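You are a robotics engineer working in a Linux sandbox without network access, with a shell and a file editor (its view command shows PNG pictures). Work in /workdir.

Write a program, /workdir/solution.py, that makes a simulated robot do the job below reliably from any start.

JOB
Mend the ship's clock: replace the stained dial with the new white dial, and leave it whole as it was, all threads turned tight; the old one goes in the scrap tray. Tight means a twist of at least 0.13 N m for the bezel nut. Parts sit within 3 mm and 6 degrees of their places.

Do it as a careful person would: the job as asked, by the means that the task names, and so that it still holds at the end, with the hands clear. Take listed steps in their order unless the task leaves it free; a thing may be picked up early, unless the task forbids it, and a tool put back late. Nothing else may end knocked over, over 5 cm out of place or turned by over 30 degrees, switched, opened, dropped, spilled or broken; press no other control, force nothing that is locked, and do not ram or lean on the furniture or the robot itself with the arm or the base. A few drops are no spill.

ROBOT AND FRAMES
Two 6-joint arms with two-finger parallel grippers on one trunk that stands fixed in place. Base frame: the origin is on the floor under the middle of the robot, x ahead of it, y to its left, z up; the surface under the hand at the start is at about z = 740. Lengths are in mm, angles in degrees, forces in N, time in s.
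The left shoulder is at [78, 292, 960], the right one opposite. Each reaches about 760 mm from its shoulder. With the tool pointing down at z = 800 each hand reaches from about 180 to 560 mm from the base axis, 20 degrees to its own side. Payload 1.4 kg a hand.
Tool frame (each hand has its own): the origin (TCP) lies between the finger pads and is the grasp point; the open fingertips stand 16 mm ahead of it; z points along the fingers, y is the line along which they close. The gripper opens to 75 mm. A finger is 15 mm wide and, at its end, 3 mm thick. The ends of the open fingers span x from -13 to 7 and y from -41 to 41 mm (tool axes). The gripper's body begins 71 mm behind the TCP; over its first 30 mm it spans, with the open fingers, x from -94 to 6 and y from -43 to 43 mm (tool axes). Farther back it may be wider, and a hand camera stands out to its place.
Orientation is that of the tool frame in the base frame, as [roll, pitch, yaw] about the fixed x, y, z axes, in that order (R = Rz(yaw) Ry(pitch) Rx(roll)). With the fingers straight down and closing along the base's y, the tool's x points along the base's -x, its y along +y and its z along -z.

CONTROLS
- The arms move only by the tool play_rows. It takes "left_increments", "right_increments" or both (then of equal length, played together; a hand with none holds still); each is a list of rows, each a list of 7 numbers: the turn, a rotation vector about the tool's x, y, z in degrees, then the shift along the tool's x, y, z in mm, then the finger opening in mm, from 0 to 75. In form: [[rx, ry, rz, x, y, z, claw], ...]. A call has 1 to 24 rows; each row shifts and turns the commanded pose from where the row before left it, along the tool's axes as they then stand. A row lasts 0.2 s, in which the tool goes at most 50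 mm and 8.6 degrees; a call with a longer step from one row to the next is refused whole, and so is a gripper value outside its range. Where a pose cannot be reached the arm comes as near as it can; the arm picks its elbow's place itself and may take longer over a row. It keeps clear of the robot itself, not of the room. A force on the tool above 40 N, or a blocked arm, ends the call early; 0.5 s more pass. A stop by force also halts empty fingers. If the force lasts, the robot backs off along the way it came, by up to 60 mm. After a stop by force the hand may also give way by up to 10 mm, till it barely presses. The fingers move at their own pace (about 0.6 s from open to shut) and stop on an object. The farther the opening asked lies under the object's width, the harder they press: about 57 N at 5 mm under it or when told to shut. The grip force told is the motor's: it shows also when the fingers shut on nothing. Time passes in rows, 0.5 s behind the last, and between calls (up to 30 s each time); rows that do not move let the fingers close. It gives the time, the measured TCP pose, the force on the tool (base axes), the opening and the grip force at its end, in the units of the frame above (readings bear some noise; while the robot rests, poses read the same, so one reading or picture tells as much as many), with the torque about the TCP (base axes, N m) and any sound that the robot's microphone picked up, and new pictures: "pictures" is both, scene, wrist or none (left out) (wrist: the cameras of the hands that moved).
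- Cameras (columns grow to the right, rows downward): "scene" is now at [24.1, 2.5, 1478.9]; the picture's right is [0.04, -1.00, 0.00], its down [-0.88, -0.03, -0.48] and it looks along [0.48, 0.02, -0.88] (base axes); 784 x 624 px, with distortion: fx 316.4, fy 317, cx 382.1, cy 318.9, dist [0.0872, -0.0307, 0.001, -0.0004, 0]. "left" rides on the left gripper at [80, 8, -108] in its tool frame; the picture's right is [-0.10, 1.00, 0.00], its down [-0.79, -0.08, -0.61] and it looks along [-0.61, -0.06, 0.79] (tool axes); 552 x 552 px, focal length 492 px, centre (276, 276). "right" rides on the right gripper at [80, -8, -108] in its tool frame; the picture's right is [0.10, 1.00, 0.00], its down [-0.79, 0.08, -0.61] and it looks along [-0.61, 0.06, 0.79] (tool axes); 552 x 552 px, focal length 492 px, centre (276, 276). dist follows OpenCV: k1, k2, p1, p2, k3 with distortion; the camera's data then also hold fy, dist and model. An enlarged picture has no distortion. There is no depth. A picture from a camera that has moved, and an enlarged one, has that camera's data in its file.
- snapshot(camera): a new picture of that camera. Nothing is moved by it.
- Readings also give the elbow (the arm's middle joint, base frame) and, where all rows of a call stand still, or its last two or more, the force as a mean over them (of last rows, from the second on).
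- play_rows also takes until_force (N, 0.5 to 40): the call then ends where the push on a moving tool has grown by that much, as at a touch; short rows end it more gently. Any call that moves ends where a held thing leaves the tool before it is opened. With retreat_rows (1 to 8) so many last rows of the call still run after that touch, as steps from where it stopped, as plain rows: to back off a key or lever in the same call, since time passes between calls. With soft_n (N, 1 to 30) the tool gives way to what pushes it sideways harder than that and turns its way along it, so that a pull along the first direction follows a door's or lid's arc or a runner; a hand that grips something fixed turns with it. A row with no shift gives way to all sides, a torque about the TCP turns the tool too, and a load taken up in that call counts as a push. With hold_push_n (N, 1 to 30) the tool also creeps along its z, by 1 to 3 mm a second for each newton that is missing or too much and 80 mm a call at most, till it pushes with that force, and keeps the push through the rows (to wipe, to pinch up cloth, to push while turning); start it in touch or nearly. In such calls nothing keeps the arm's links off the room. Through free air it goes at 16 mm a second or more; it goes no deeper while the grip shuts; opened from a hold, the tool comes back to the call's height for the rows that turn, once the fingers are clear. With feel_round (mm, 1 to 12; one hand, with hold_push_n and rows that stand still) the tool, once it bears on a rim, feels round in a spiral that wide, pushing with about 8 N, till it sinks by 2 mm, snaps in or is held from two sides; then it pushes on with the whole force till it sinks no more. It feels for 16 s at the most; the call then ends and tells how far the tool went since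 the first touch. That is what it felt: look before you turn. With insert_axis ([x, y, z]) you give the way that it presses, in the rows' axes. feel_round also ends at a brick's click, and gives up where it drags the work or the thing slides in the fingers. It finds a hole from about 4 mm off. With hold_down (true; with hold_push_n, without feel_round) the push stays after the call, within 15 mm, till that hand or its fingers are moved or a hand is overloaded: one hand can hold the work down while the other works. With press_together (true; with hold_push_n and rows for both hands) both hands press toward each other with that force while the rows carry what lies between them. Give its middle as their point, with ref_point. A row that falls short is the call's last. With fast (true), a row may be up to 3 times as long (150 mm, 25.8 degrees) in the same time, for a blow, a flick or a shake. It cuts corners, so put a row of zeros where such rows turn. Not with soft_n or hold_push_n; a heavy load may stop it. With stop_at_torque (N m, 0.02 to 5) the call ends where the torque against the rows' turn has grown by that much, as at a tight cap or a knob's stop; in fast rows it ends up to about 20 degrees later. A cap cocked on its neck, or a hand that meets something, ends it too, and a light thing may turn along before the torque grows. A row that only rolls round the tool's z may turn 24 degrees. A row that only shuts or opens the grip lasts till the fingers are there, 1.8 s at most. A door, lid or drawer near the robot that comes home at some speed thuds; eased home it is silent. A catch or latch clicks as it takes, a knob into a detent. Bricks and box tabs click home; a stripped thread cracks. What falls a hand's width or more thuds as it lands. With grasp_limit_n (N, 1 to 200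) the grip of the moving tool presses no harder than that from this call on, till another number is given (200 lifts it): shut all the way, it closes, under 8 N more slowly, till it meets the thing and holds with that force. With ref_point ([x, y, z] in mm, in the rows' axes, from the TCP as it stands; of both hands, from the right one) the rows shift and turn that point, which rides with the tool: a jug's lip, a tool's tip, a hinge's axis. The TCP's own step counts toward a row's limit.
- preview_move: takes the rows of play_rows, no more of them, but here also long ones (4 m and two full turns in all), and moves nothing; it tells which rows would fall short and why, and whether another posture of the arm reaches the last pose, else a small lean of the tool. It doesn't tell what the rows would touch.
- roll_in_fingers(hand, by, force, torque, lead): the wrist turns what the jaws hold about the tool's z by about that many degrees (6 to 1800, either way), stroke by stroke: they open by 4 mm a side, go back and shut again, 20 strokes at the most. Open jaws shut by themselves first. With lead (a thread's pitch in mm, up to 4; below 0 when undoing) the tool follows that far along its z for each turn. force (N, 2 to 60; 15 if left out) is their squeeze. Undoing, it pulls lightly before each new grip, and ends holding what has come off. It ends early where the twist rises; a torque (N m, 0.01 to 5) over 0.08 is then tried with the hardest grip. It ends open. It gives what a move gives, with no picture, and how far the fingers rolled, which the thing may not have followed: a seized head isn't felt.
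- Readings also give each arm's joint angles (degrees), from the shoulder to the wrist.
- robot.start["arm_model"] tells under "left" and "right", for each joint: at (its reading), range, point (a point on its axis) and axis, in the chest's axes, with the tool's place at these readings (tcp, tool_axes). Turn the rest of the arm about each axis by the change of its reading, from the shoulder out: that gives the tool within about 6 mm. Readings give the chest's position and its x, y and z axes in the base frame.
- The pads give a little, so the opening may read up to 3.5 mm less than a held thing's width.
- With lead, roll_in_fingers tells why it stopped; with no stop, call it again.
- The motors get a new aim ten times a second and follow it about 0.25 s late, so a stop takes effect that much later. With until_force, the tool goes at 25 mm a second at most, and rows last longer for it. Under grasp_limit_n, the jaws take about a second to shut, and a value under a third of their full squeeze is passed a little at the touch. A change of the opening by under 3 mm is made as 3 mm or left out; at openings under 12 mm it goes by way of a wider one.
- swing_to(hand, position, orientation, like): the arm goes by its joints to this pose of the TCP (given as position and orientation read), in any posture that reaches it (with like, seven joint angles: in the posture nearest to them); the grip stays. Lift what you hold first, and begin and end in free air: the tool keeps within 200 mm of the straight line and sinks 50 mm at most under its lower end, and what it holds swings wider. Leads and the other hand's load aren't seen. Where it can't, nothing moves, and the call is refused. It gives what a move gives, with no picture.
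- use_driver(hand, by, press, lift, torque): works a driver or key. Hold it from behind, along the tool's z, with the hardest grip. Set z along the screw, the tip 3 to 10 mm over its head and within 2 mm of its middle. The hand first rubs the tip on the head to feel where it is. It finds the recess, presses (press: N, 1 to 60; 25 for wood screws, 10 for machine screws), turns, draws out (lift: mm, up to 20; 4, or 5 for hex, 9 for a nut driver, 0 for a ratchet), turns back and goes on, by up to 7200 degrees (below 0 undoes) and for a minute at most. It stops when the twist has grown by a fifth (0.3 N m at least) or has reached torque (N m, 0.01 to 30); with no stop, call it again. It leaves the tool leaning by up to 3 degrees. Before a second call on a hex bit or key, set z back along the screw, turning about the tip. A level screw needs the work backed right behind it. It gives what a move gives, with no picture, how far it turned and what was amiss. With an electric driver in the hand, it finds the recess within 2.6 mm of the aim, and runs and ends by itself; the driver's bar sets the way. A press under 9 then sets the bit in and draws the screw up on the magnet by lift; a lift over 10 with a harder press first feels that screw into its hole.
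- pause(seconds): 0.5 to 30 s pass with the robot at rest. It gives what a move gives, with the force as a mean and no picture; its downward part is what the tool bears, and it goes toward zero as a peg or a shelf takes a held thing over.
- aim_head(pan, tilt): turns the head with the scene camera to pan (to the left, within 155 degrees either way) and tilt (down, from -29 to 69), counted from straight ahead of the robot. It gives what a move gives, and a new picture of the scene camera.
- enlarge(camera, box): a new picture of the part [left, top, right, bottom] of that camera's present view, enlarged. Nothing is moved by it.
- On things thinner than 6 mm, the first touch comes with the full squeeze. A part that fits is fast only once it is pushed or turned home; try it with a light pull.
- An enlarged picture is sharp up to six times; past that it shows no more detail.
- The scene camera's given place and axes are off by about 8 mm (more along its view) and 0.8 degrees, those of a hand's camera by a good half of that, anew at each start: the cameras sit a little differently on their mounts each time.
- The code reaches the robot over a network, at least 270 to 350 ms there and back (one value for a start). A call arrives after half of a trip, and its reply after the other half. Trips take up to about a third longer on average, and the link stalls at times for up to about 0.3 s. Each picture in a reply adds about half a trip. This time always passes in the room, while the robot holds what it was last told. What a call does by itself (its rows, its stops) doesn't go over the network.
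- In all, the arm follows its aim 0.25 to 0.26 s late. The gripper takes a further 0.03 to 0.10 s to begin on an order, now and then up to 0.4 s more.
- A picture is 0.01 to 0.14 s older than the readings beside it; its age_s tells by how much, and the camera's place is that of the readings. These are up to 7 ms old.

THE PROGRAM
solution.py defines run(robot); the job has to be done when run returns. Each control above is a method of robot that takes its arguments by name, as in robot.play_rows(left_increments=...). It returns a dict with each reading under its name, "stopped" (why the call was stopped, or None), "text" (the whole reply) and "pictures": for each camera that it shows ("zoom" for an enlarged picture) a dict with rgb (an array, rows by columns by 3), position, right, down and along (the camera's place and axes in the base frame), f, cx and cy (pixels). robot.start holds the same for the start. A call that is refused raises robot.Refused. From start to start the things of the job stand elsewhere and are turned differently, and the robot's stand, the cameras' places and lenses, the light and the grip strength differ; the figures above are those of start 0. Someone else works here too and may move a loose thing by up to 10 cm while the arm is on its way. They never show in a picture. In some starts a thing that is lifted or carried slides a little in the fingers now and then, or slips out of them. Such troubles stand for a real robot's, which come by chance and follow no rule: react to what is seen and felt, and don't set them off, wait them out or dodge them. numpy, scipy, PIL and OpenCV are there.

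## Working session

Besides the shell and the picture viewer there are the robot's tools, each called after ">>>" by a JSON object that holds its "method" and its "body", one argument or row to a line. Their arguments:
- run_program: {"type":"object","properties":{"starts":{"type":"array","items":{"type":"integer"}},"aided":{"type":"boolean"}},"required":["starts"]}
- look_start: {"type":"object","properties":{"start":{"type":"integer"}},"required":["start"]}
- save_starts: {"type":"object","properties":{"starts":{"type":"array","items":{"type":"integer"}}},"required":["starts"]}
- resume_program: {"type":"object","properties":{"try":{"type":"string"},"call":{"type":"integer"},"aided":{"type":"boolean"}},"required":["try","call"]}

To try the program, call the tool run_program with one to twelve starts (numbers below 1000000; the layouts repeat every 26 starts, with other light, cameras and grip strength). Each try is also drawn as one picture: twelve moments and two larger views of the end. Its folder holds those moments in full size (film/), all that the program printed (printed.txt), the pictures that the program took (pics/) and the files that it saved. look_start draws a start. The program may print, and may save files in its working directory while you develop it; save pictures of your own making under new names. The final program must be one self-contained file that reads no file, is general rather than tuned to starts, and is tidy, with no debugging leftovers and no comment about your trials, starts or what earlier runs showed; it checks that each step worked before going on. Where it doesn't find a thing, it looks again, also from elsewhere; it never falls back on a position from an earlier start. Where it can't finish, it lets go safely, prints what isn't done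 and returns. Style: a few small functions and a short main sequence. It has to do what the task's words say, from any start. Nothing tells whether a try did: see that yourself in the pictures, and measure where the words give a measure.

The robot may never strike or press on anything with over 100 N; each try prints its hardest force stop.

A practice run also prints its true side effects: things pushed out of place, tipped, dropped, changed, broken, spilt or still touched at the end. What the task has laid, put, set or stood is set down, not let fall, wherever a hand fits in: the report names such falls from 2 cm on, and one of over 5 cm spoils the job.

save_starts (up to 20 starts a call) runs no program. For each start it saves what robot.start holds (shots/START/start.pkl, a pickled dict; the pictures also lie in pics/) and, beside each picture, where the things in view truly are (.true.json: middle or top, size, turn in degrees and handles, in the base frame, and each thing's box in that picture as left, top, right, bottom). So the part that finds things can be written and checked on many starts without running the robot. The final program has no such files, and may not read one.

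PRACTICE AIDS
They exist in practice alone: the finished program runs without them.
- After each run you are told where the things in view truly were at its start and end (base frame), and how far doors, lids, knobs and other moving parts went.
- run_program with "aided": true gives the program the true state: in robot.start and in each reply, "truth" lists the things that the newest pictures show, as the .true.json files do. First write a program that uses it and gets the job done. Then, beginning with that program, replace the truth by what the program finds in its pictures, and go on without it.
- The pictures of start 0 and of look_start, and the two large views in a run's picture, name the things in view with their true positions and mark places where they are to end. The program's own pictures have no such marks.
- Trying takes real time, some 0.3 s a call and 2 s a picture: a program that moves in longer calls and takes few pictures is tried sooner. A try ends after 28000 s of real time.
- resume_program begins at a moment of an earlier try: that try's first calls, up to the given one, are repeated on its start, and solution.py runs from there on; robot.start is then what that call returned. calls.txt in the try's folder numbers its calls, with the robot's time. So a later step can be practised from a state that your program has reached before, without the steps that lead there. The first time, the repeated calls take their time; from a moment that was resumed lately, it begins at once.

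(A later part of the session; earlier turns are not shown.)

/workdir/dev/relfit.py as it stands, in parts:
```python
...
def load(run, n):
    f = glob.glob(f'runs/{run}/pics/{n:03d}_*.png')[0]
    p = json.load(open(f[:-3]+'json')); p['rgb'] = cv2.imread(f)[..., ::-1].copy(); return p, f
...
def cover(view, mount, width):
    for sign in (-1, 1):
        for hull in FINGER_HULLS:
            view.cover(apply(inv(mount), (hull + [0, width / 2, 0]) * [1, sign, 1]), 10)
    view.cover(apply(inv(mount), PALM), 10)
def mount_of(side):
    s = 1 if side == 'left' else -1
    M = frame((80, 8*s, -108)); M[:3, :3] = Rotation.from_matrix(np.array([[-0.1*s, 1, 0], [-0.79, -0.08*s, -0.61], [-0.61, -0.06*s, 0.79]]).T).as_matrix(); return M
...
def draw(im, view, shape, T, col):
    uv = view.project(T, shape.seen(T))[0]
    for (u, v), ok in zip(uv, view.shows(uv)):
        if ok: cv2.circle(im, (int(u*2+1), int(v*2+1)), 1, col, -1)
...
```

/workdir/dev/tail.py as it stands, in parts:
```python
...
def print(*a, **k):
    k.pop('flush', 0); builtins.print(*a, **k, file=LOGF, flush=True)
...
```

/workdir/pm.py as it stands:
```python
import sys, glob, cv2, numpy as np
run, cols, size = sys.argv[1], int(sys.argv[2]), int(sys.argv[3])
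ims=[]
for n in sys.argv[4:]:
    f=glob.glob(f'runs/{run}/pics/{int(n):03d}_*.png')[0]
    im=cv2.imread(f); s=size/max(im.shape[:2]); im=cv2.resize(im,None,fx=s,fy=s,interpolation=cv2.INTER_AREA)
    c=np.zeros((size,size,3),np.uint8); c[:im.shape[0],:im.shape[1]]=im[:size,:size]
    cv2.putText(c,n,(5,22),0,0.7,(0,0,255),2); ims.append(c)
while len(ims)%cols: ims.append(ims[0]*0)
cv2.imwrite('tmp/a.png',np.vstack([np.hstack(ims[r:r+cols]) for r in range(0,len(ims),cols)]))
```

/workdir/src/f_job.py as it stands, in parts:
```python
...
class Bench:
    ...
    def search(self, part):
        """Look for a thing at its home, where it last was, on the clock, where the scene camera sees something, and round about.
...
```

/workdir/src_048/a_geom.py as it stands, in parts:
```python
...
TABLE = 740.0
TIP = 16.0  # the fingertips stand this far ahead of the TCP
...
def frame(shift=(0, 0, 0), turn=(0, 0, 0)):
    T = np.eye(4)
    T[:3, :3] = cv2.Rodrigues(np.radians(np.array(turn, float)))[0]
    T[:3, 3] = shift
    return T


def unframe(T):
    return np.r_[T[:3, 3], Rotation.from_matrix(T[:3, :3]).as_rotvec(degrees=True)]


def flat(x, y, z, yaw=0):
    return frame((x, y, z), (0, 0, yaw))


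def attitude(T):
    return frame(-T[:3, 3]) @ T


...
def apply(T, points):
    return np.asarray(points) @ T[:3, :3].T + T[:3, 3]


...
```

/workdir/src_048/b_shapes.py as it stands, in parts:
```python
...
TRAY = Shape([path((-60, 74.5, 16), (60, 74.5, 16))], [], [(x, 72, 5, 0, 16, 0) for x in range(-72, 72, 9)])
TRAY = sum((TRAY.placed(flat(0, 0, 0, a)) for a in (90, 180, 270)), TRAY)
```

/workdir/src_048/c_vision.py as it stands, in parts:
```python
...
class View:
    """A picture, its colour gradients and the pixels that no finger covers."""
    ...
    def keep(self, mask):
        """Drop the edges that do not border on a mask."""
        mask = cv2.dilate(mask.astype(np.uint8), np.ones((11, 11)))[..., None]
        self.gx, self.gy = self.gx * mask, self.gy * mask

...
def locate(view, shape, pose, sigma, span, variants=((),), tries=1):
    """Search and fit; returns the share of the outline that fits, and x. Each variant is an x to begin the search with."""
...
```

View /workdir/tmp/a.png

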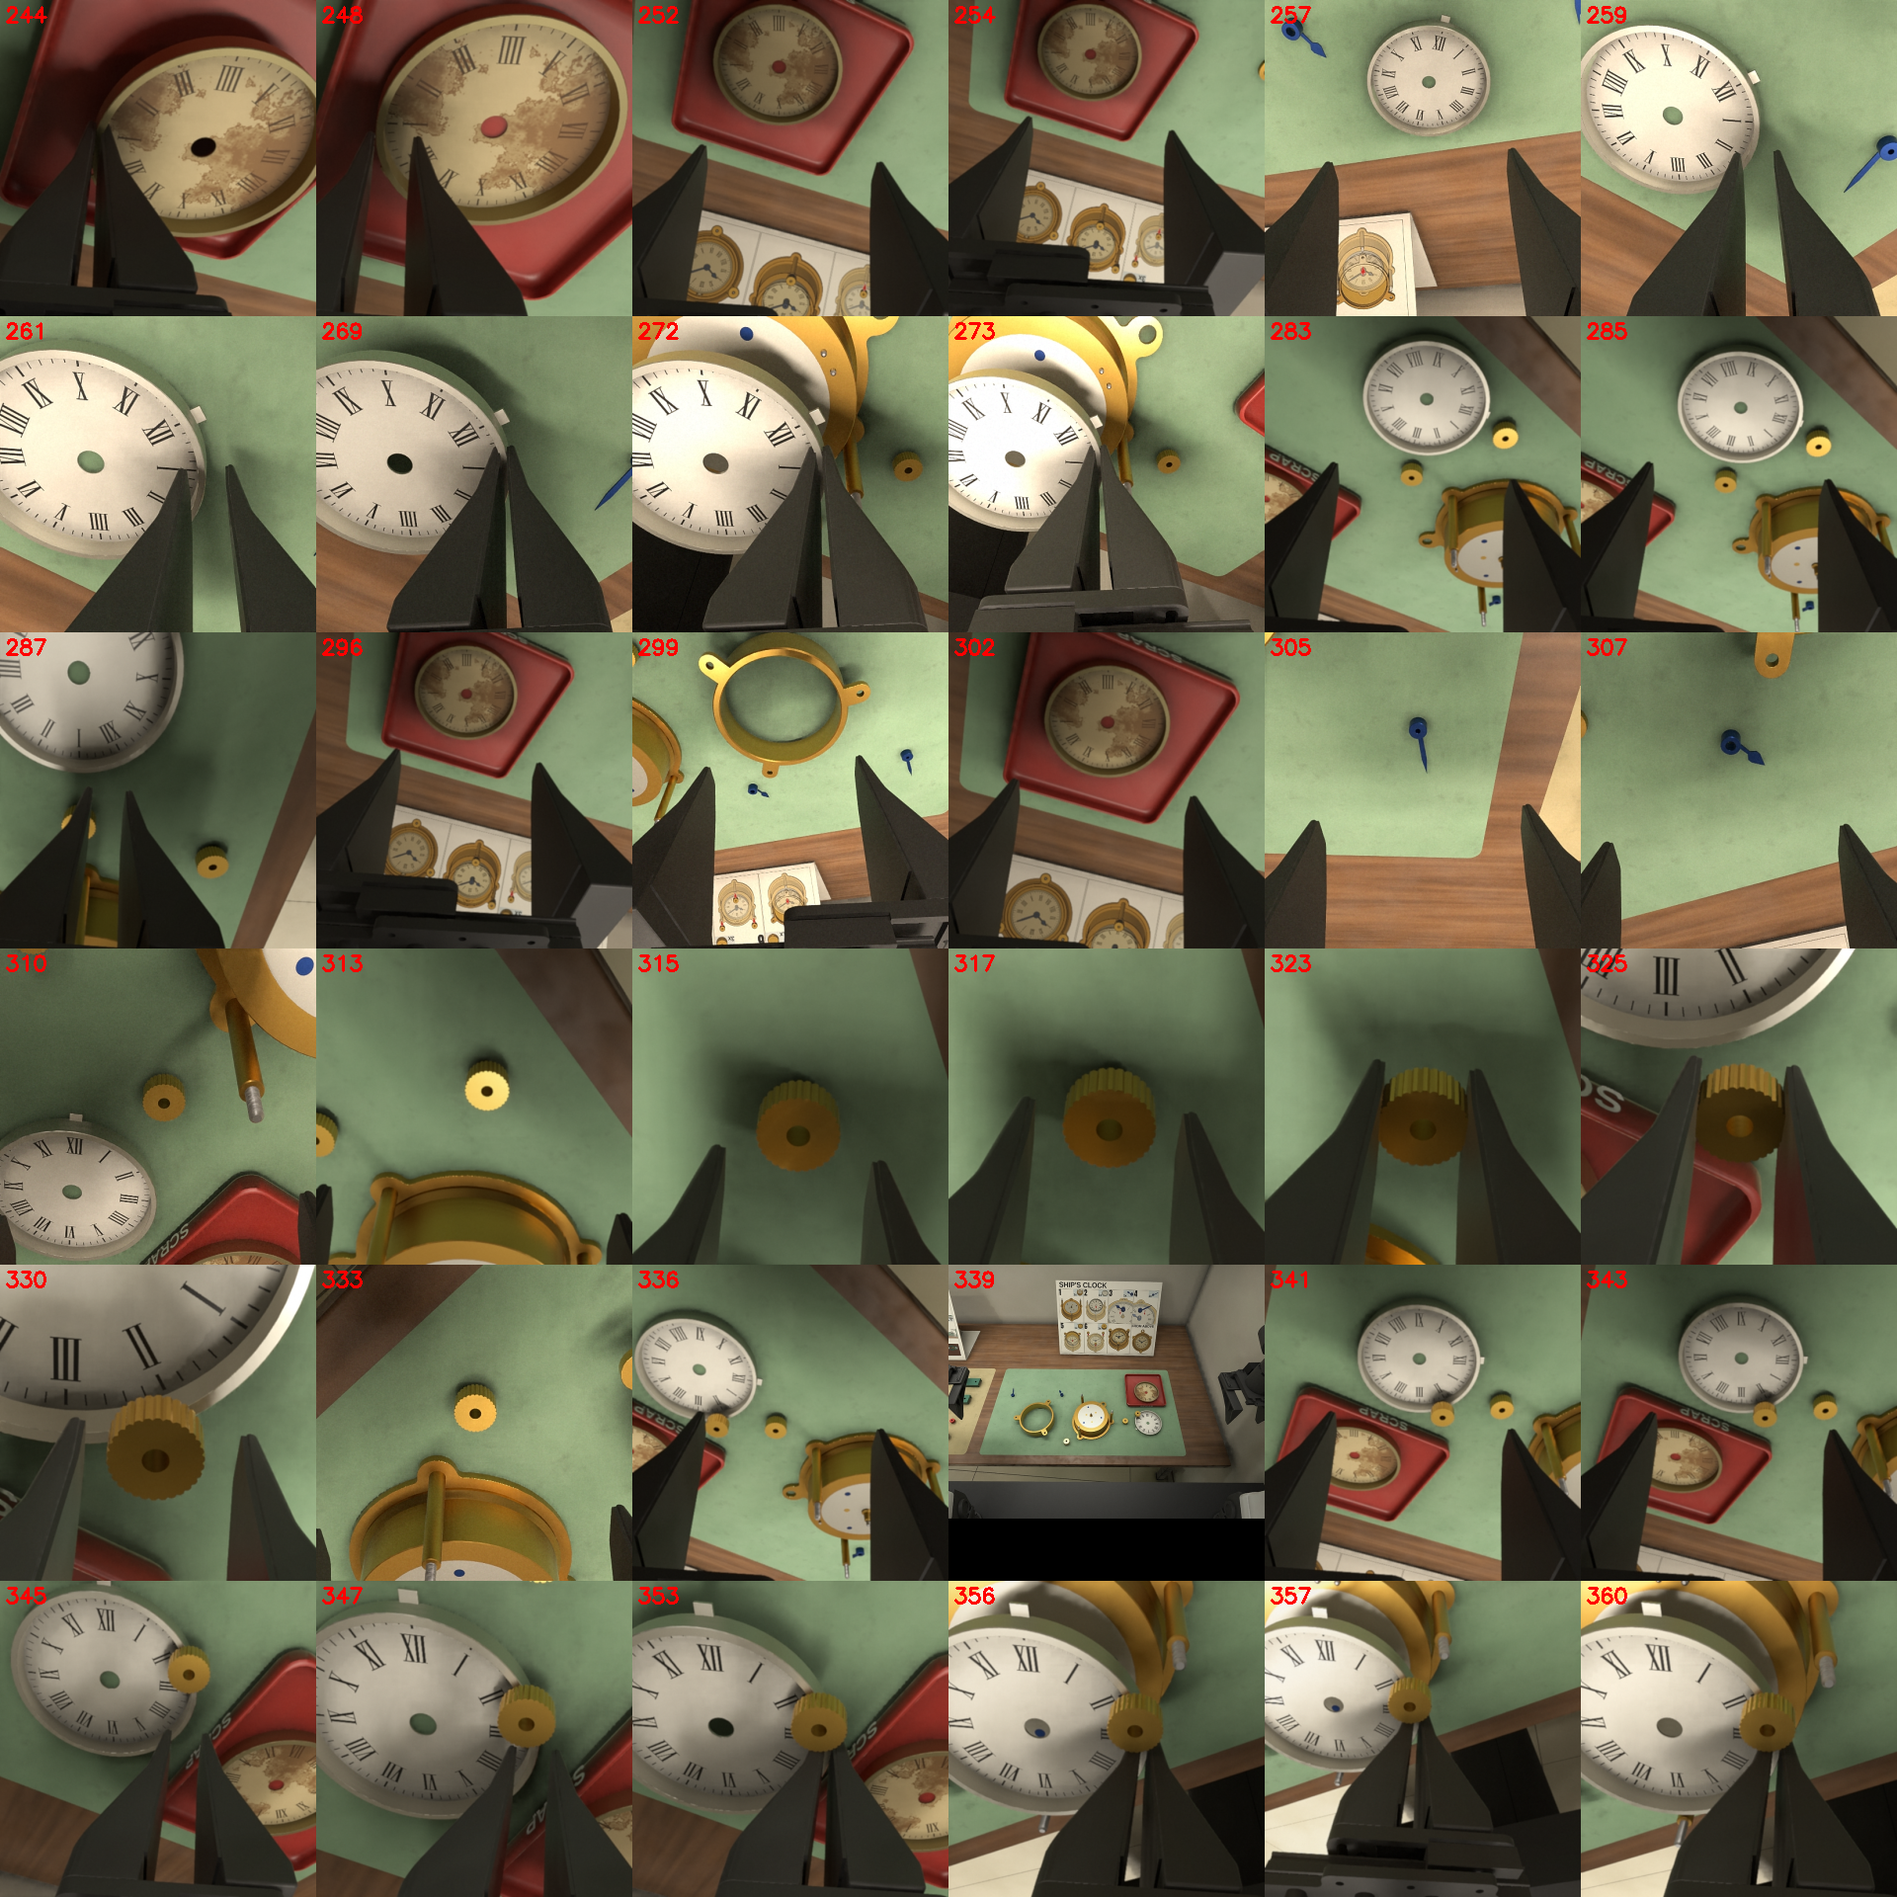

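```bash
cd /workdir && ls runs/048_start196/pics/*.png | sed 's/.*\///; s/.png//' | awk -F_ '$1+0>=280' | sort -n | tr '\n' ' '
```

```text
281_zoom 283_zoom 285_zoom 287_zoom 293_zoom 295_zoom 296_left 299_zoom 300_left 302_zoom 303_left 305_zoom 306_left 309_zoom 310_left 314_zoom 315_left 318_zoom 319_left 322_left 323_zoom 326_zoom 328_zoom 336_zoom 338_zoom 339_right 341_zoom 342_right 344_zoom 345_right 347_zoom 348_right 352_zoom 353_right 356_zoom 357_right 370_right 371_zoom 376_left 377_left 379_left 380_zoom 383_right 385_right 397_right 400_right 407_zoom 409_zoom 413_zoom 415_zoom 417_zoom 425_zoom 427_zoom 428_right 430_zoom 431_right 433_zoom 434_right 436_zoom 437_right 440_zoom 441_right 444_zoom 445_right 459_right 460_zoom 464_left 465_left 468_zoom 471_zoom 475_zoom 478_zoom 480_zoom 483_zoom 485_zoom 488_left 489_left 491_left 492_zoom 495_right 497_right 510_right 512_right 519_zoom 521_zoom 525_zoom 527_zoom 529_zoom 537_zoom 539_zoom 540_right 542_zoom 543_right 545_zoom 546_right 548_zoom 549_right 552_zoom 553_right 556_zoom 557_right 571_right 572_zoom 576_left 577_left 579_left 580_zoom 583_right 585_right 598_right 600_right 606_zoom 608_zoom 612_zoom 614_zoom 616_zoom 623_zoom 625_zoom 626_right 628_zoom 630_right 632_zoom 633_right 635_zoom 636_right 639_zoom 640_right 643_zoom 644_right 657_right 658_zoom 663_left 664_left 666_left 667_zoom 670_right 672_right 684_right 686_right 693_zoom 695_zoom 699_zoom 701_zoom 704_zoom 711_zoom 713_zoom 714_right 716_zoom 717_right 719_zoom 720_right 722_zoom 723_right 726_zoom 727_right 730_zoom 731_right 744_right 745_zoom 749_left 750_left 753_zoom 756_zoom 759_zoom 762_zoom 764_zoom 767_zoom 769_zoom 772_left 773_left 775_left 776_zoom 780_right 782_right 795_right 797_right 804_zoom 806_zoom 810_zoom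 812_zoom 814_zoom 821_zoom 823_zoom 824_right 827_zoom 828_right 830_zoom 831_right 833_zoom 834_right 837_zoom 838_right 841_zoom 842_right 854_right 855_zoom 859_left 860_left 862_left 863_zoom 866_right 868_right 882_right 884_right 891_zoom 893_zoom 897_zoom 899_zoom 901_zoom 908_zoom 910_zoom 911_right 913_zoom 914_right 916_zoom 917_right 919_zoom 920_right 924_zoom 925_right 928_zoom 929_right 942_right 943_zoom 
```

```bash
cd /workdir && python pm.py 048_start196 6 320 336 338 347 352 356 370 371 380 425 436 444 459 460 492 556 571 572 580 643 658 667 730 745 776 841 855 863 928 942 943
```

```text
(no output)
```

View /workdir/tmp/a.png

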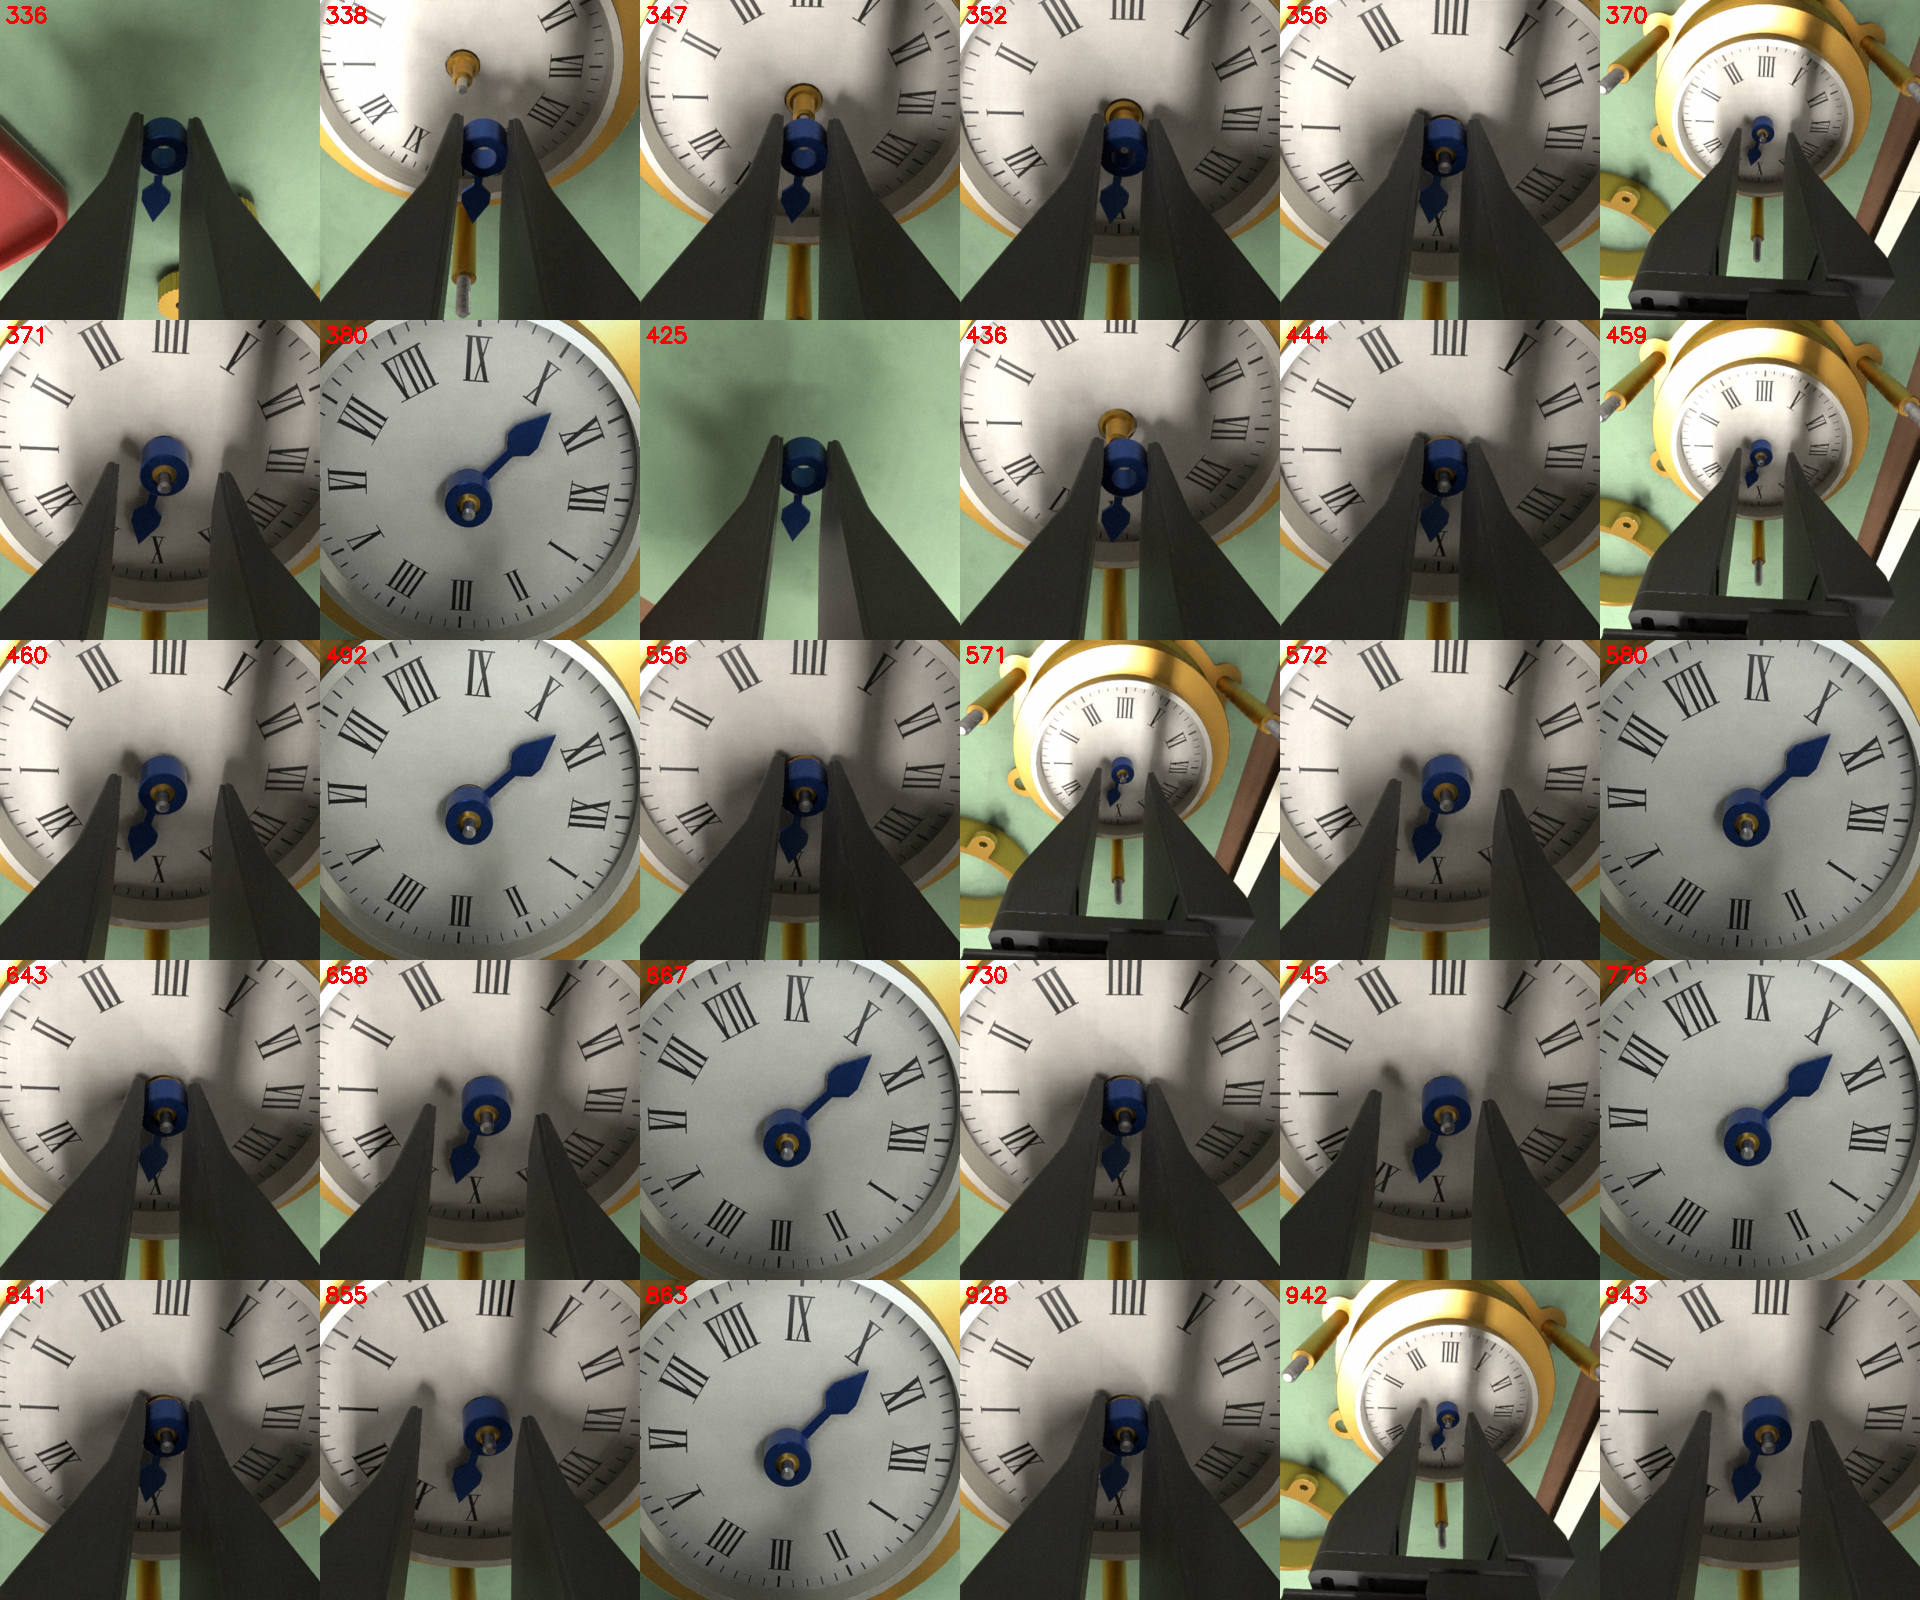

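```bash
cd /workdir && ls runs | sed 's/_start.*//' | uniq -c | tr '\n' ' '; ls runs/03[4-9]*/log.pkl runs/04*/log.pkl 2>/dev/null | wc -l; cat dev/snaps.py | head -30; d=$(ls -d runs/03[0-9]*/log.txt | tail -1); echo $d; grep -n "lower hour" -A22 $d | cut -c1-260 | head -60
```

```text
      1 002       1 004       1 005       1 006       1 007       1 008       3 009       1 010       1 011      12 012      12 013      10 014       6 015      12 016       6 017       6 018       3 019       6 020       6 021       1 022       1 023       3 024      12 025       1 026      12 027      12 028      12 029      12 030      12 031       1 032       1 033      12 034      10 035      12 036      12 037       4 038       8 039      12 040      12 041       1 043       1 044       1 045       6 046      12 047      12 048 40
import re,glob,sys
for f in sorted(glob.glob('runs/0[234]*/log.txt')):
    if len(sys.argv)>1 and not any(a in f for a in sys.argv[1:]): continue
    out=[];cur=[];name='';z=[0,0]
    for l in open(f):
        m=re.search(r'guide (hour|minute) hand.* z \[([^\]]*)\]',l)
        if m: name=m[1][0]; z=[float(x) for x in m[2].split()]
        m=re.search(r'press rows.*h=([-\d.]+) F \[([^\]]*)\]',l)
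        if m: cur.append((float(m[1]),[float(x) for x in m[2].split(',')]))
        elif re.search(r'\] press ',l) and cur:
            out.append('%s:%dx F%.0f side%.0f h%.1f>%.1f lean%.0f'%(name,len(cur),max(c[1][2] for c in cur),max((c[1][0]**2+c[1][1]**2)**.5 for c in cur),cur[0][0],min(c[0] for c in cur),(z[0]**2+z[1]**2)**.5)); cur=[]
        elif "VARIANT" in l: out.append("\n   "+l.split()[-1])
        elif "not snapped" in l: out.append('NOSNAP')
        elif 'hand does not sit' in l: out.append('SIT')
    if out: print(f[5:-8].replace('_start','/'),' | '.join(out)[:420])
runs/039_start73/log.txt
237:[257 699s 936r] lower hour hand -> True rel[-0.68  0.16  2.49 -0.   -0.56 -0.25] h=2.7 tip [446.5   10.82  49.37] head 51.8 z [-0.19  0.15] aim-read [ 0.1  -1.11 -1.42] F [6.0, -3.2, -0.4] T [0.05, 0.04, 0.01] w 11.0 59.2
238-[259 704s 940r] release hour hand
239-      fit@260 q=0.81 n=659 [-0.01  0.    0.   -0.02 -0.06 -0.07 -0.09  0.02  0.03]
240-      fit@261 q=0.80 n=180 [ 3.96 -0.25 -0.04  1.21 -0.32 -0.18]
241-[261 704s 942r] gauge hour hand -> [-0.2   0.15  1.21 -0.36  0.11  3.96] tip [444.86  12.    65.48] head 51.8 z [-0.52  0.36] aim-read [ 2.32 -0.97  3.75] F [-6.0, 2.9, -0.7] T [0.0, -0.01, -0.02] w 23.0 0.1
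242-install: the hour hand has not snapped on
243-      fit@264 q=0.98 n=108 [3.21 0.56 2.26 0.21 0.08 0.05]
244-      fit@265 q=0.89 n=691 [-0.33  0.37  0.85  0.03 -0.21  0.58 -0.5  -0.14  0.12]
245-      fit@267 q=0.87 n=667 [ 0.02  0.01  0.03  0.04 -0.03  0.01 -0.02 -0.05 -0.03]
246-      fit@268 q=0.75 n=192 [ 4.61 -0.   -0.09  0.82  0.37 -0.26]
247-[268 716s 951r] gauge hour hand -> [-0.07 -0.06  0.82  0.07 -0.45  4.61] tip [434.66  23.35 142.41] head -36.6 z [ 4.06 -3.21] aim-read [ 0.55 -3.3  -2.19] F [-4.63, 3.65, -1.47] T [-0.04, -0.01, 0.02] w 74.6 0.1
248-[268 716s 951r] SEEK hour hand [447.91  10.5  787.  ] yaw 44 tilt 0 home [('hour hand', [453, 17, 793], -96, 0)]
249-      fit@270 q=0.79 n=728 [ 0.04  0.01 -0.05 -0.15 -0.01 -0.07 -0.02  0.21 -0.09]
250-      fit@270 q=0.80 n=727 [ 0.04  0.06 -1.68 -0.07 -0.03  0.03  0.15  0.22  0.  ]
251-      fit@272 q=0.73 n=720 [ 0.02 -0.02 -0.03  0.05  0.02 -0.06 -0.04  0.03 -0.03]
252-      fit@272 q=0.73 n=720 [ 0.   -0.58 -1.12  0.    0.01  0.04  0.11 -0.07  0.01]
253-      fit@285 q=0.73 n=829 [ 0.03 -0.04 -0.09  0.06  0.12 -0.04  0.08  0.1   0.01]
254-      fit@285 q=0.76 n=830 [-0.09 -1.29 -2.01  0.02 -0.    0.14  0.38  0.13  0.02]
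255-      fit@287 q=0.68 n=779 [-0.02 -0.04 -0.07 -0.04  0.01 -0.12  0.03 -0.    0.1 ]
256-      fit@287 q=0.72 n=783 [-0.23 -0.85 -2.38 -0.03 -0.1   0.08  0.38 -0.01  0.02]
257-[291 759s 1005r] take hour hand rel[ 0.   -0.58  0.03  0.    0.    0.  ] h=0.0 tip [448.21  10.28  45.68] head 44.7 z [ 1.17 -0.91] aim-read [-0.18 -0.21 -5.22] F [2.62, -2.01, 2.15] T [0.07, 0.02, 0.01] w 11.5 59.0
258-[293 766s 1013r] lift hour hand rel[-0.19  0.91 38.5   0.    0.1  -0.1 ] h=38.5 tip [447.03  11.21  84.15] head 44.6 z [ 1.09 -0.99] aim-read [ 0.37 -1.97  1.1 ] F [-1.8, 1.5, 0.0] T [0.03, 0.02, -0.01] w 11.5 58.9
259-      fit@294 q=0.82 n=114 [ 8.61  0.38  0.47  0.    0.33 -0.83]
--
288:[330 840s 1110r] lower hour hand -> True rel[-0.43  0.25  1.81 -1.05 -1.92 -0.32] h=2.6 tip [446.58  10.19  48.84] head 52.4 z [0.61 0.2 ] aim-read [-0.21 -0.99 -2.2 ] F [2.0, -1.1, -0.2] T [0.02, 0.01, 0.01] w 11.0 59.2
289-[331 844s 1115r]   press rows 4 [-0.1   0.75  1.12 -0.74 -1.99 -0.3 ] h=2.0 F [-1.2, 0.5, 3.4] T [0.01, 0.02, -0.01]
290-[332 846s 1118r]   press rows 4 [ 0.07  1.22  0.22 -0.83 -2.1  -0.29] h=1.1 F [-1.8, 0.7, 5.1] T [-0.04, 0.02, -0.06]
291-[333 847s 1121r]   press rows 4 [ 0.34  1.26 -0.39 -0.92 -2.21 -0.27] h=0.6 F [0.0, -0.6, 9.7] T [0.03, 0.02, 0.03]
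292-[334 849s 1124r]   press rows 4 [ 0.33  1.5  -0.89 -0.81 -2.21 -0.04] h=0.1 F [-2.3, 0.8, 11.0] T [-0.03, 0.04, -0.02]
293-[335 850s 1128r]   press rows 4 [ 0.27  1.41 -1.4  -1.01 -2.23 -0.07] h=-0.4 F [1.3, -2.1, 15.0] T [0.02, 0.06, 0.01]
294-[336 852s 1131r]   press rows 4 [ 0.24  1.85 -2.19 -0.82 -2.2  -0.3 ] h=-1.2 F [0.6, 0.2, 16.4] T [0.02, 0.04, -0.01]
295-[337 854s 1134r]   press rows 4 [ 0.25  1.98 -3.09 -0.72 -2.19 -0.15] h=-2.1 F [-1.1, 0.1, 18.6] T [-0.04, 0.06, 0.07]
296-   [338 play_rows] heard: snap
297-[338 855s 1138r]   press rows 4 [ 0.17  2.81 -4.68 -0.42 -2.16 -0.15] h=-3.7 F [1.4, -0.2, 22.2] T [-0.01, 0.08, 0.05]
298-[339 860s 1146r] press  tip [446.02   9.66  46.92] head 52.9 z [ 0.72 -0.12] aim-read [ -0.7    2.41 -10.58] F [-1.6, 0.3, 2.1] T [0.01, 0.03, 0.12] w 11.0 58.9
299-[341 863s 1149r] release hour hand
300-      fit@342 q=0.79 n=646 [-0.    0.01 -0.04 -0.19  0.04 -0.03  0.01  0.03  0.03]
301-      fit@342 q=0.81 n=645 [-0.15  0.81 -1.02 -0.1   0.02  0.03  0.06 -0.07  0.01]
302-      fit@343 q=0.82 n=180 [ 0.09 -0.23 -0.01 -0.34  0.12 -0.72]
303-[343 863s 1152r] gauge hour hand -> [-0.17  0.16 -0.34 -0.41 -0.6   0.09] tip [443.66  12.53  65.09] head 53.0 z [0.2  0.06] aim-read [ 1.95 -2.1   2.15] F [0.0, -0.1, -0.5] T [-0.04, -0.01, 0.01] w 23.0 0.1
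304-[343 863s 1152r] DONE [('clock case', [452, 8, 783], -101, 0), ('hour hand', [453, 17, 792], -100, 0)] [447.47  10.78 787.     0.     0.    44.45]
305-[343 863s 1152r] STEP 7 install minute hand
306-      fit@346 q=0.89 n=204 [-0.22  1.46 -0.64 -2.68  0.04 -0.1 ]
307-      fit@348 q=0.82 n=203 [-0.05 -0.82 -0.23 -0.63  0.08 -0.12]
308-[352 886s 1166r] take minute hand rel[  41.63 -141.92  -55.6     0.13   -0.11  110.84] h=-55.5 tip [326.89 -76.25   0.29] head 40.4 z [ 0.39 -0.21] aim-read [  1.16  -4.55 -10.9 ] F [0.48, 0.53, 5.01] T [-0.02, 0.05, -0.01] w 11.0 59.0
309-[353 888s 1168r] lift minute hand rel[  40.76 -143.47  -35.46   -0.6     0.49  110.93] h=-35.5 tip [325.15 -75.95  20.45] head 40.5 z [-0.27 -0.67] aim-read [ 2.17 -1.12  1.84] F [-0.4, -0.3, -0.1] T [0.03, 0.02, 0.0] w 11.0 59.0
310-      fit@354 q=0.81 n=145 [ 1.61 -0.33 -0.31 -0.   -1.53  1.22]
```

```bash
cd /workdir && cat > dev/twist.py <<'E'
import re,glob,sys,numpy as np
np.set_printoptions(precision=1,suppress=True,linewidth=200)
V=lambda s:[float(x) for x in s.replace(',',' ').split()]
rows=[]
for f in sorted(glob.glob('runs/0[234]*/log.txt')):
    cur=None
    for l in open(f):
        m=re.search(r'lower (hour|minute) hand -> True rel\[([^\]]*)\].* tip \[([^\]]*)\] head ([-\d.]+) z \[([^\]]*)\]',l)
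        if m: cur=dict(f=f[5:-8].replace('_start','/'),name=m[1][0],rel=V(m[2]),tip=V(m[3]),head=float(m[4]),z=V(m[5]),p=[])
        m=re.search(r'press rows \d+ \[([^\]]*)\] h=([-\d.]+) F \[([^\]]*)\](?: T \[([^\]]*)\])?',l)
        if m and cur: cur['p'].append(V(m[1])+V(m[3])+(V(m[4]) if m[4] else [0,0,0]))
        m=re.search(r'gauge (hour|minute) hand -> \[([^\]]*)\]',l)
        if m and cur and cur['p']:
            cur['g']=V(m[2]); rows.append(cur); cur=None
print(len(rows))
rows.sort(key=lambda r:-abs(r['g'][5]-r['rel'][5]))
for r in rows[:28]:
    p=np.array(r['p']); print(r['f'],r['name'],'tip',np.array(r['tip'][:2]),'head',r['head'],'lean',np.array(r['z']),'n',len(p),'yaw0 %.1f'%r['rel'][5],'tool dyaw %.1f'%(p[-1,5]-r['rel'][5]),'after %.1f'%r['g'][5],'dxy',p[-1,:2]-r['rel'][:2],'F',p[-1,6:9],'Tz',p[-1,11])
for n in 'hm':
    d=np.array([r['g'][5]-r['rel'][5] for r in rows if r['name']==n]); print(n,len(d),d.mean(),d.std())
    d=np.array([r['g'][5] for r in rows if r['name']==n]); print(n,len(d),d.mean(),d.std())
import pickle; pickle.dump(rows,open('tmp/twist.pkl','wb'))
E
python dev/twist.py
```

```text
147
030/73 h tip [447.   12.1] head 34.6 lean [ 0.3 -2.9] n 11 yaw0 -11.1 tool dyaw -0.7 after 21.9 dxy [-4.8 -0.6] F [ 2.8 -2.   0.3] Tz 0.0
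030/73 h tip [447.7  10.8] head 29.1 lean [ 2.4 -1.2] n 12 yaw0 -18.5 tool dyaw -0.9 after 11.6 dxy [-2.5 -0.4] F [ 1.9 -1.5  1.1] Tz 0.0
038/148 m tip [433.6 113.3] head -89.2 lean [0.8 0.8] n 5 yaw0 -9.9 tool dyaw 9.9 after 13.8 dxy [-0.7  0.7] F [-4.1  0.6 22.4] Tz -0.05
028/1 m tip [488.1  63.5] head -76.1 lean [ 2.  -8.2] n 8 yaw0 1.3 tool dyaw 0.7 after 6.2 dxy [ 0.1 -0. ] F [-8.1  3.5 24.8] Tz 0.0
030/73 h tip [447.8  16.3] head 35.8 lean [1.5 0.5] n 12 yaw0 -0.5 tool dyaw -0.8 after 3.6 dxy [-3.7 -0.7] F [ 2.8 -2.1  1.3] Tz 0.0
039/56 h tip [323.2  -5.1] head 27.6 lean [8.  2.6] n 9 yaw0 8.2 tool dyaw 0.0 after 4.2 dxy [-3.  -2.1] F [ 2.8  1.2 23.3] Tz 0.03
030/73 h tip [448.4  10.8] head 49.3 lean [-0.   1.7] n 12 yaw0 -1.1 tool dyaw -1.1 after -4.0 dxy [-3.2 -0.5] F [ 1.2 -0.2  1.4] Tz 0.0
039/148 m tip [433.6 110.1] head -82.0 lean [ 0.9 -1.4] n 12 yaw0 0.6 tool dyaw -0.4 after 3.3 dxy [-0.3 -1.2] F [ 0.9 -0.6  0.7] Tz 0.06
030/75 m tip [347.7  38. ] head -87.0 lean [ 1.7 -4.5] n 5 yaw0 0.7 tool dyaw 0.3 after 2.8 dxy [-0.1  0.1] F [-2.4  1.1 24. ] Tz 0.0
028/1 m tip [490.   59.2] head -84.4 lean [ 1.1 -7.1] n 8 yaw0 0.6 tool dyaw 0.9 after 2.4 dxy [-0.  -0.1] F [-4.9  0.8 25.2] Tz 0.0
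039/148 h tip [435.5 112.7] head 25.1 lean [0.6 0.7] n 6 yaw0 -15.7 tool dyaw 0.3 after -17.4 dxy [0.3 1.2] F [ 0.2 -0.3 18.3] Tz 0.05
030/65 m tip [444.8  44.9] head -53.1 lean [ 6.  -6.6] n 6 yaw0 1.1 tool dyaw 0.1 after 2.6 dxy [0.  0.8] F [-2.7  1.4 21.2] Tz 0.0
030/69 m tip [477.8  84.8] head -102.3 lean [-1.1 -2. ] n 9 yaw0 0.3 tool dyaw 0.6 after 1.7 dxy [-1.7  1.2] F [-7.5  2.  29.8] Tz 0.0
039/153 m tip [343.7  35.9] head -95.1 lean [-0.1 -8.1] n 10 yaw0 0.3 tool dyaw -0.2 after 1.7 dxy [-1.3 -4.4] F [-0.5  0.2 26.6] Tz -0.06
030/73 h tip [449.4  11.2] head 54.2 lean [-1.7 -1.3] n 11 yaw0 -0.1 tool dyaw -0.4 after -1.4 dxy [-2.9 -0.1] F [ 1.4 -0.1  1.5] Tz 0.0
039/153 m tip [344.2  30.4] head -83.1 lean [1.4 0.7] n 9 yaw0 14.2 tool dyaw -0.1 after 15.4 dxy [ 1.  -2.2] F [-1.   0.3 25.9] Tz -0.04
021/17 h tip [483.9  94.1] head 17.5 lean [3.8 1. ] n 8 yaw0 -1.1 tool dyaw -0.4 after 0.2 dxy [ 0.4 -1.9] F [-2.   2.6 22. ] Tz 0.0
030/63 m tip [314.3  46.6] head -26.3 lean [ 21.  -10.9] n 5 yaw0 1.3 tool dyaw -0.6 after 2.5 dxy [3.7 1.8] F [-0.4 -0.8  0. ] Tz 0.0
028/56 h tip [323.6  -5.2] head 6.6 lean [ 8.6 -0.1] n 6 yaw0 0.1 tool dyaw 1.0 after 1.3 dxy [-0.9  1.5] F [-4.1 -5.1 27.9] Tz 0.0
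021/17 h tip [487.4  95.4] head 17.9 lean [7.8 3. ] n 10 yaw0 0.6 tool dyaw -0.7 after -0.6 dxy [ 0.6 -0.6] F [-6.7  4.2 26.6] Tz 0.0
027/1 h tip [491.6  62.4] head -133.9 lean [0.5 0.4] n 6 yaw0 0.1 tool dyaw 0.9 after 1.2 dxy [0.7 0.4] F [-7.2  0.3 20.5] Tz 0.0
038/69 m tip [480.6  87.2] head -104.7 lean [-0.1 -0.6] n 7 yaw0 1.1 tool dyaw 0.1 after 2.2 dxy [-1.7  1.1] F [-3.6 -0.7 21.6] Tz -0.08
030/58 m tip [266.9  98.2] head -63.7 lean [-0.4 -1.3] n 2 yaw0 5.5 tool dyaw -0.1 after 6.6 dxy [ 0.3 -0.1] F [-2.3  0.8 14.3] Tz 0.0
028/55 h tip [387.1  33.7] head -91.6 lean [-0.2 -0.3] n 3 yaw0 0.2 tool dyaw 0.2 after 1.3 dxy [-0.1 -0.1] F [ 0.3  0.1 11.9] Tz 0.0
025/5 h tip [367.  -28.4] head 41.0 lean [-0.2 -1. ] n 3 yaw0 -0.1 tool dyaw 0.0 after 0.9 dxy [0.2 0.1] F [ 1.8  1.  11.8] Tz 0.0
030/65 h tip [444.5  44.9] head 47.3 lean [-0.  -0.1] n 7 yaw0 -0.2 tool dyaw -0.5 after -1.2 dxy [-3.5  0.3] F [-4.9  5.1 22.9] Tz 0.0
039/42 m tip [492.   70.1] head -67.8 lean [ 4.6 -8.5] n 5 yaw0 0.9 tool dyaw -0.2 after 1.9 dxy [-0.5 -1.5] F [ 1.6 -0.2 15.7] Tz -0.03
021/4 m tip [327.  -8.] head -267.5 lean [-0.1  0.4] n 5 yaw0 0.6 tool dyaw -0.2 after -0.3 dxy [ 0.6 -0. ] F [-1.2 -1.5 20.2] Tz 0.0
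h 79 0.7473417721518988 5.056839386355308
h 79 0.07164556962025316 4.0707821008196685
m 68 0.6967647058823531 2.9372177917889206
m 68 1.048235294117647 3.5588336412107195
```

```bash
cd /workdir; ls runs/048_start194/pics/*.png | sed 's/.*\///; s/.png//' | awk -F_ '$1+0>=240 && $1+0<=345' | sort -n | tr '\n' ' '; grep -il "twist\|turn.*hand" dev/x*.py dev/t*.py | tr '\n' ' '; for f in dev/x[3-9].py dev/x1[0-4].py; do echo; echo "== $f"; grep -m2 "#" $f | cut -c1-160; done
```

```text
240_left 242_left 250_zoom 252_zoom 256_zoom 259_right 262_right 267_zoom 269_zoom 271_zoom 275_zoom 277_zoom 281_zoom 283_zoom 285_zoom 291_zoom 293_zoom 294_left 297_zoom 298_left 300_zoom 301_left 303_zoom 304_left 307_zoom 308_left 311_zoom 312_left 316_zoom 317_left 320_zoom 321_left 325_zoom 326_left 328_zoom 329_left 331_zoom 333_left 335_zoom 336_left 339_zoom 340_left 343_zoom 344_left dev/x13.py dev/twist.py 
== dev/x3.py

== dev/x4.py

== dev/x5.py

== dev/x6.py

== dev/x7.py

== dev/x8.py

== dev/x9.py

== dev/x10.py

== dev/x11.py

== dev/x12.py

== dev/x13.py
# ======== probe: twist each nut of a finished clock, in small steps

== dev/x14.py
# ======== nuts only; the miss after each stroke is logged, and twice a finger is put outside the nut
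```

```bash
cd /workdir && python pm.py 048_start194 6 320 262 267 269 271 275 277 && python - <<'E'
import glob,cv2,numpy as np
a=cv2.imread('tmp/a.png')
fs=sorted(glob.glob('runs/048_start194/film/*'))
print(fs)
ims=[]
for f in fs[5:12]:
    im=cv2.imread(f); h,w=im.shape[:2]; ims.append(cv2.resize(im[int(.4*h):int(.65*h),int(.65*w):int(.85*w)],(274,274),interpolation=cv2.INTER_CUBIC))
b=np.hstack(ims); b=np.pad(b,((0,0),(0,a.shape[1]-b.shape[1]),(0,0)))
cv2.imwrite('tmp/a.png',np.vstack([a,b]))
E
```

```text
['runs/048_start194/film/00_0s.png', 'runs/048_start194/film/01_56s.png', 'runs/048_start194/film/02_132s.png', 'runs/048_start194/film/03_221s.png', 'runs/048_start194/film/04_350s.png', 'runs/048_start194/film/05_538s.png', 'runs/048_start194/film/06_830s.png', 'runs/048_start194/film/07_1025s.png', 'runs/048_start194/film/08_1266s.png', 'runs/048_start194/film/09_1561s.png', 'runs/048_start194/film/10_2031s.png', 'runs/048_start194/film/11_2495s.png']
```

View /workdir/tmp/a.png

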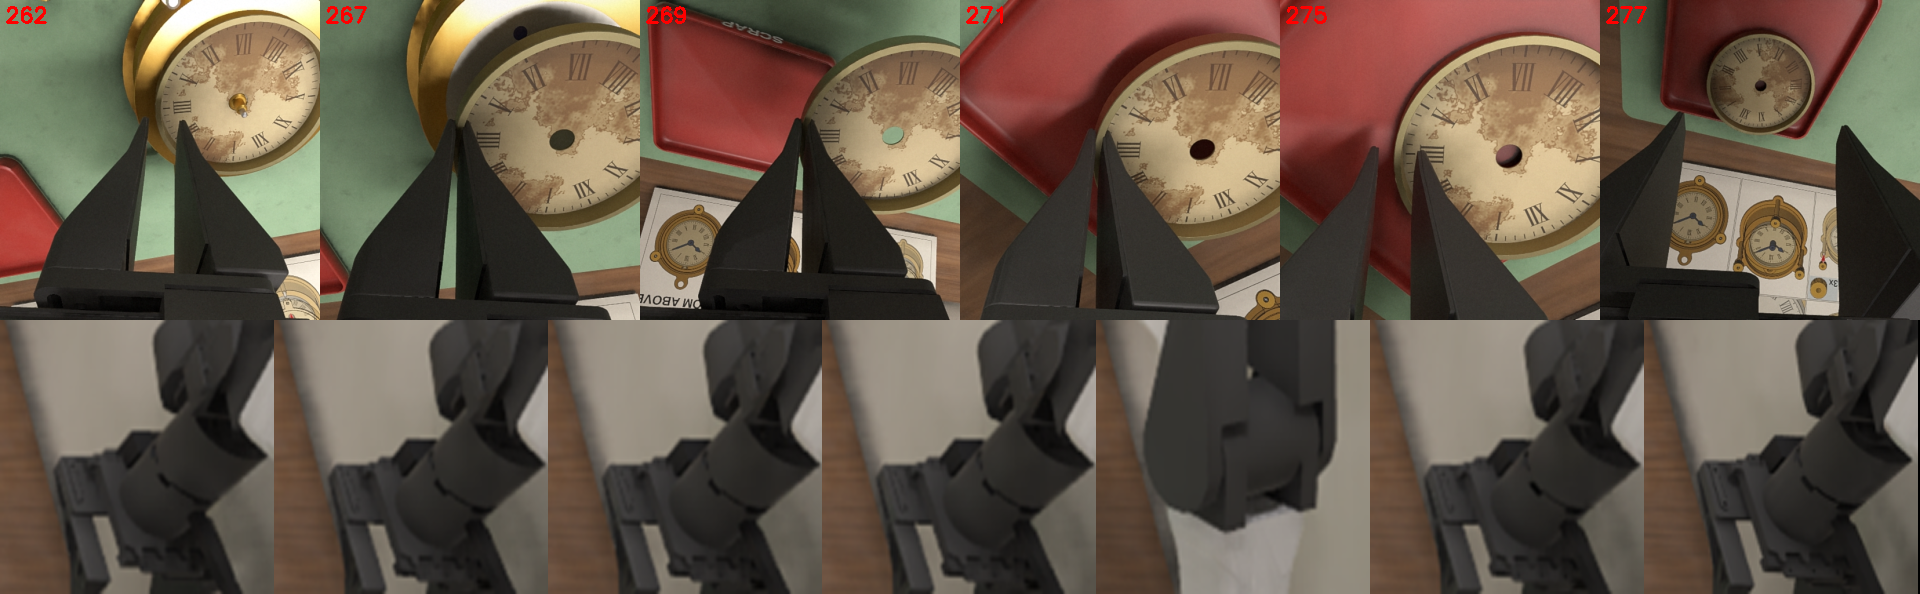

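```bash
cd /workdir && cat > dev/trayfit.py <<'E'
import sys; sys.argv=sys.argv[:1]
exec(open('dev/relfit.py').read().split("if __name__")[0])
ims=[]
for n,w in ((269,3),(277,75)):
    p,f=load('048_start194',n); v=View(p); M=mount_of('right'); cover(v,M,w); v.keep(v.colour[...,1]>0.7)
    eye=inv(v.camera); print(n,p['f'],v.rgb.shape,'tool',apply(v.camera@inv(M),(0,0,TIP)))
    for dx,dy in ((0,0),(15,0),(-15,0),(0,15),(0,-15)):
        guess=flat(530+dx,-182+dy,TABLE,0)
        def moved(x): return frame(guess[:3,3]+x[1:4],(*x[4:],0))@attitude(guess)@flat(0,0,0,x[0])
        q,x=locate(v,TRAY,lambda x:eye@moved(x),np.array((45,6,1,60))[[3,0,0,1,2,2]],45,list(product(2*np.arange(-22,23),[0],[0],(-5,0,5,10),[0],[0])),4)
        print('  %.2f'%q,unframe(moved(x)))
    im=cv2.resize(cv2.imread(f),None,fx=2,fy=2); draw(im,v,TRAY,eye@moved(x),(255,255,0)); ims.append(cv2.resize(im,(900,900)))
cv2.imwrite('tmp/a.png',np.hstack(ims))
for n in (271,275):
    p,f=load('048_start194',n); v=View(p); print(n,'tool',apply(v.camera@inv(mount_of('right')),(0,0,TIP)))
E
python dev/trayfit.py
```

```text
269 492.2 (552, 552, 3) tool [ 443.2 -141.5  867.1]
  0.80 [ 524.8 -177.5  731.8    1.     0.5    1.1]
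  0.78 [ 530.6 -179.2  726.6    1.1    0.6    1.1]
  0.78 [ 518.9 -171.8  748.3    0.4   -0.7    1.6]
  0.81 [ 525.2 -177.7  731.2    1.1    0.3    1.2]
  0.58 [ 523.8 -171.1  744.5   -0.5   -0.3   -0.8]
277 492.2 (552, 552, 3) tool [ 507.8 -182.8  875.2]
  0.84 [ 525.  -175.7  745.7    1.2   -0.4    1.8]
  0.75 [ 526.9 -176.2  743.     0.5   -0.5    1.9]
  0.82 [ 522.6 -175.8  745.8    1.    -0.4    1.8]
  0.79 [ 526.1 -176.2  743.3   -0.    -0.5    1.9]
  0.84 [ 525.  -175.7  745.7    1.2   -0.4    1.8]
271 tool [ 516.  -200.   782.5]
275 tool [ 519.1 -198.7  769.7]
```

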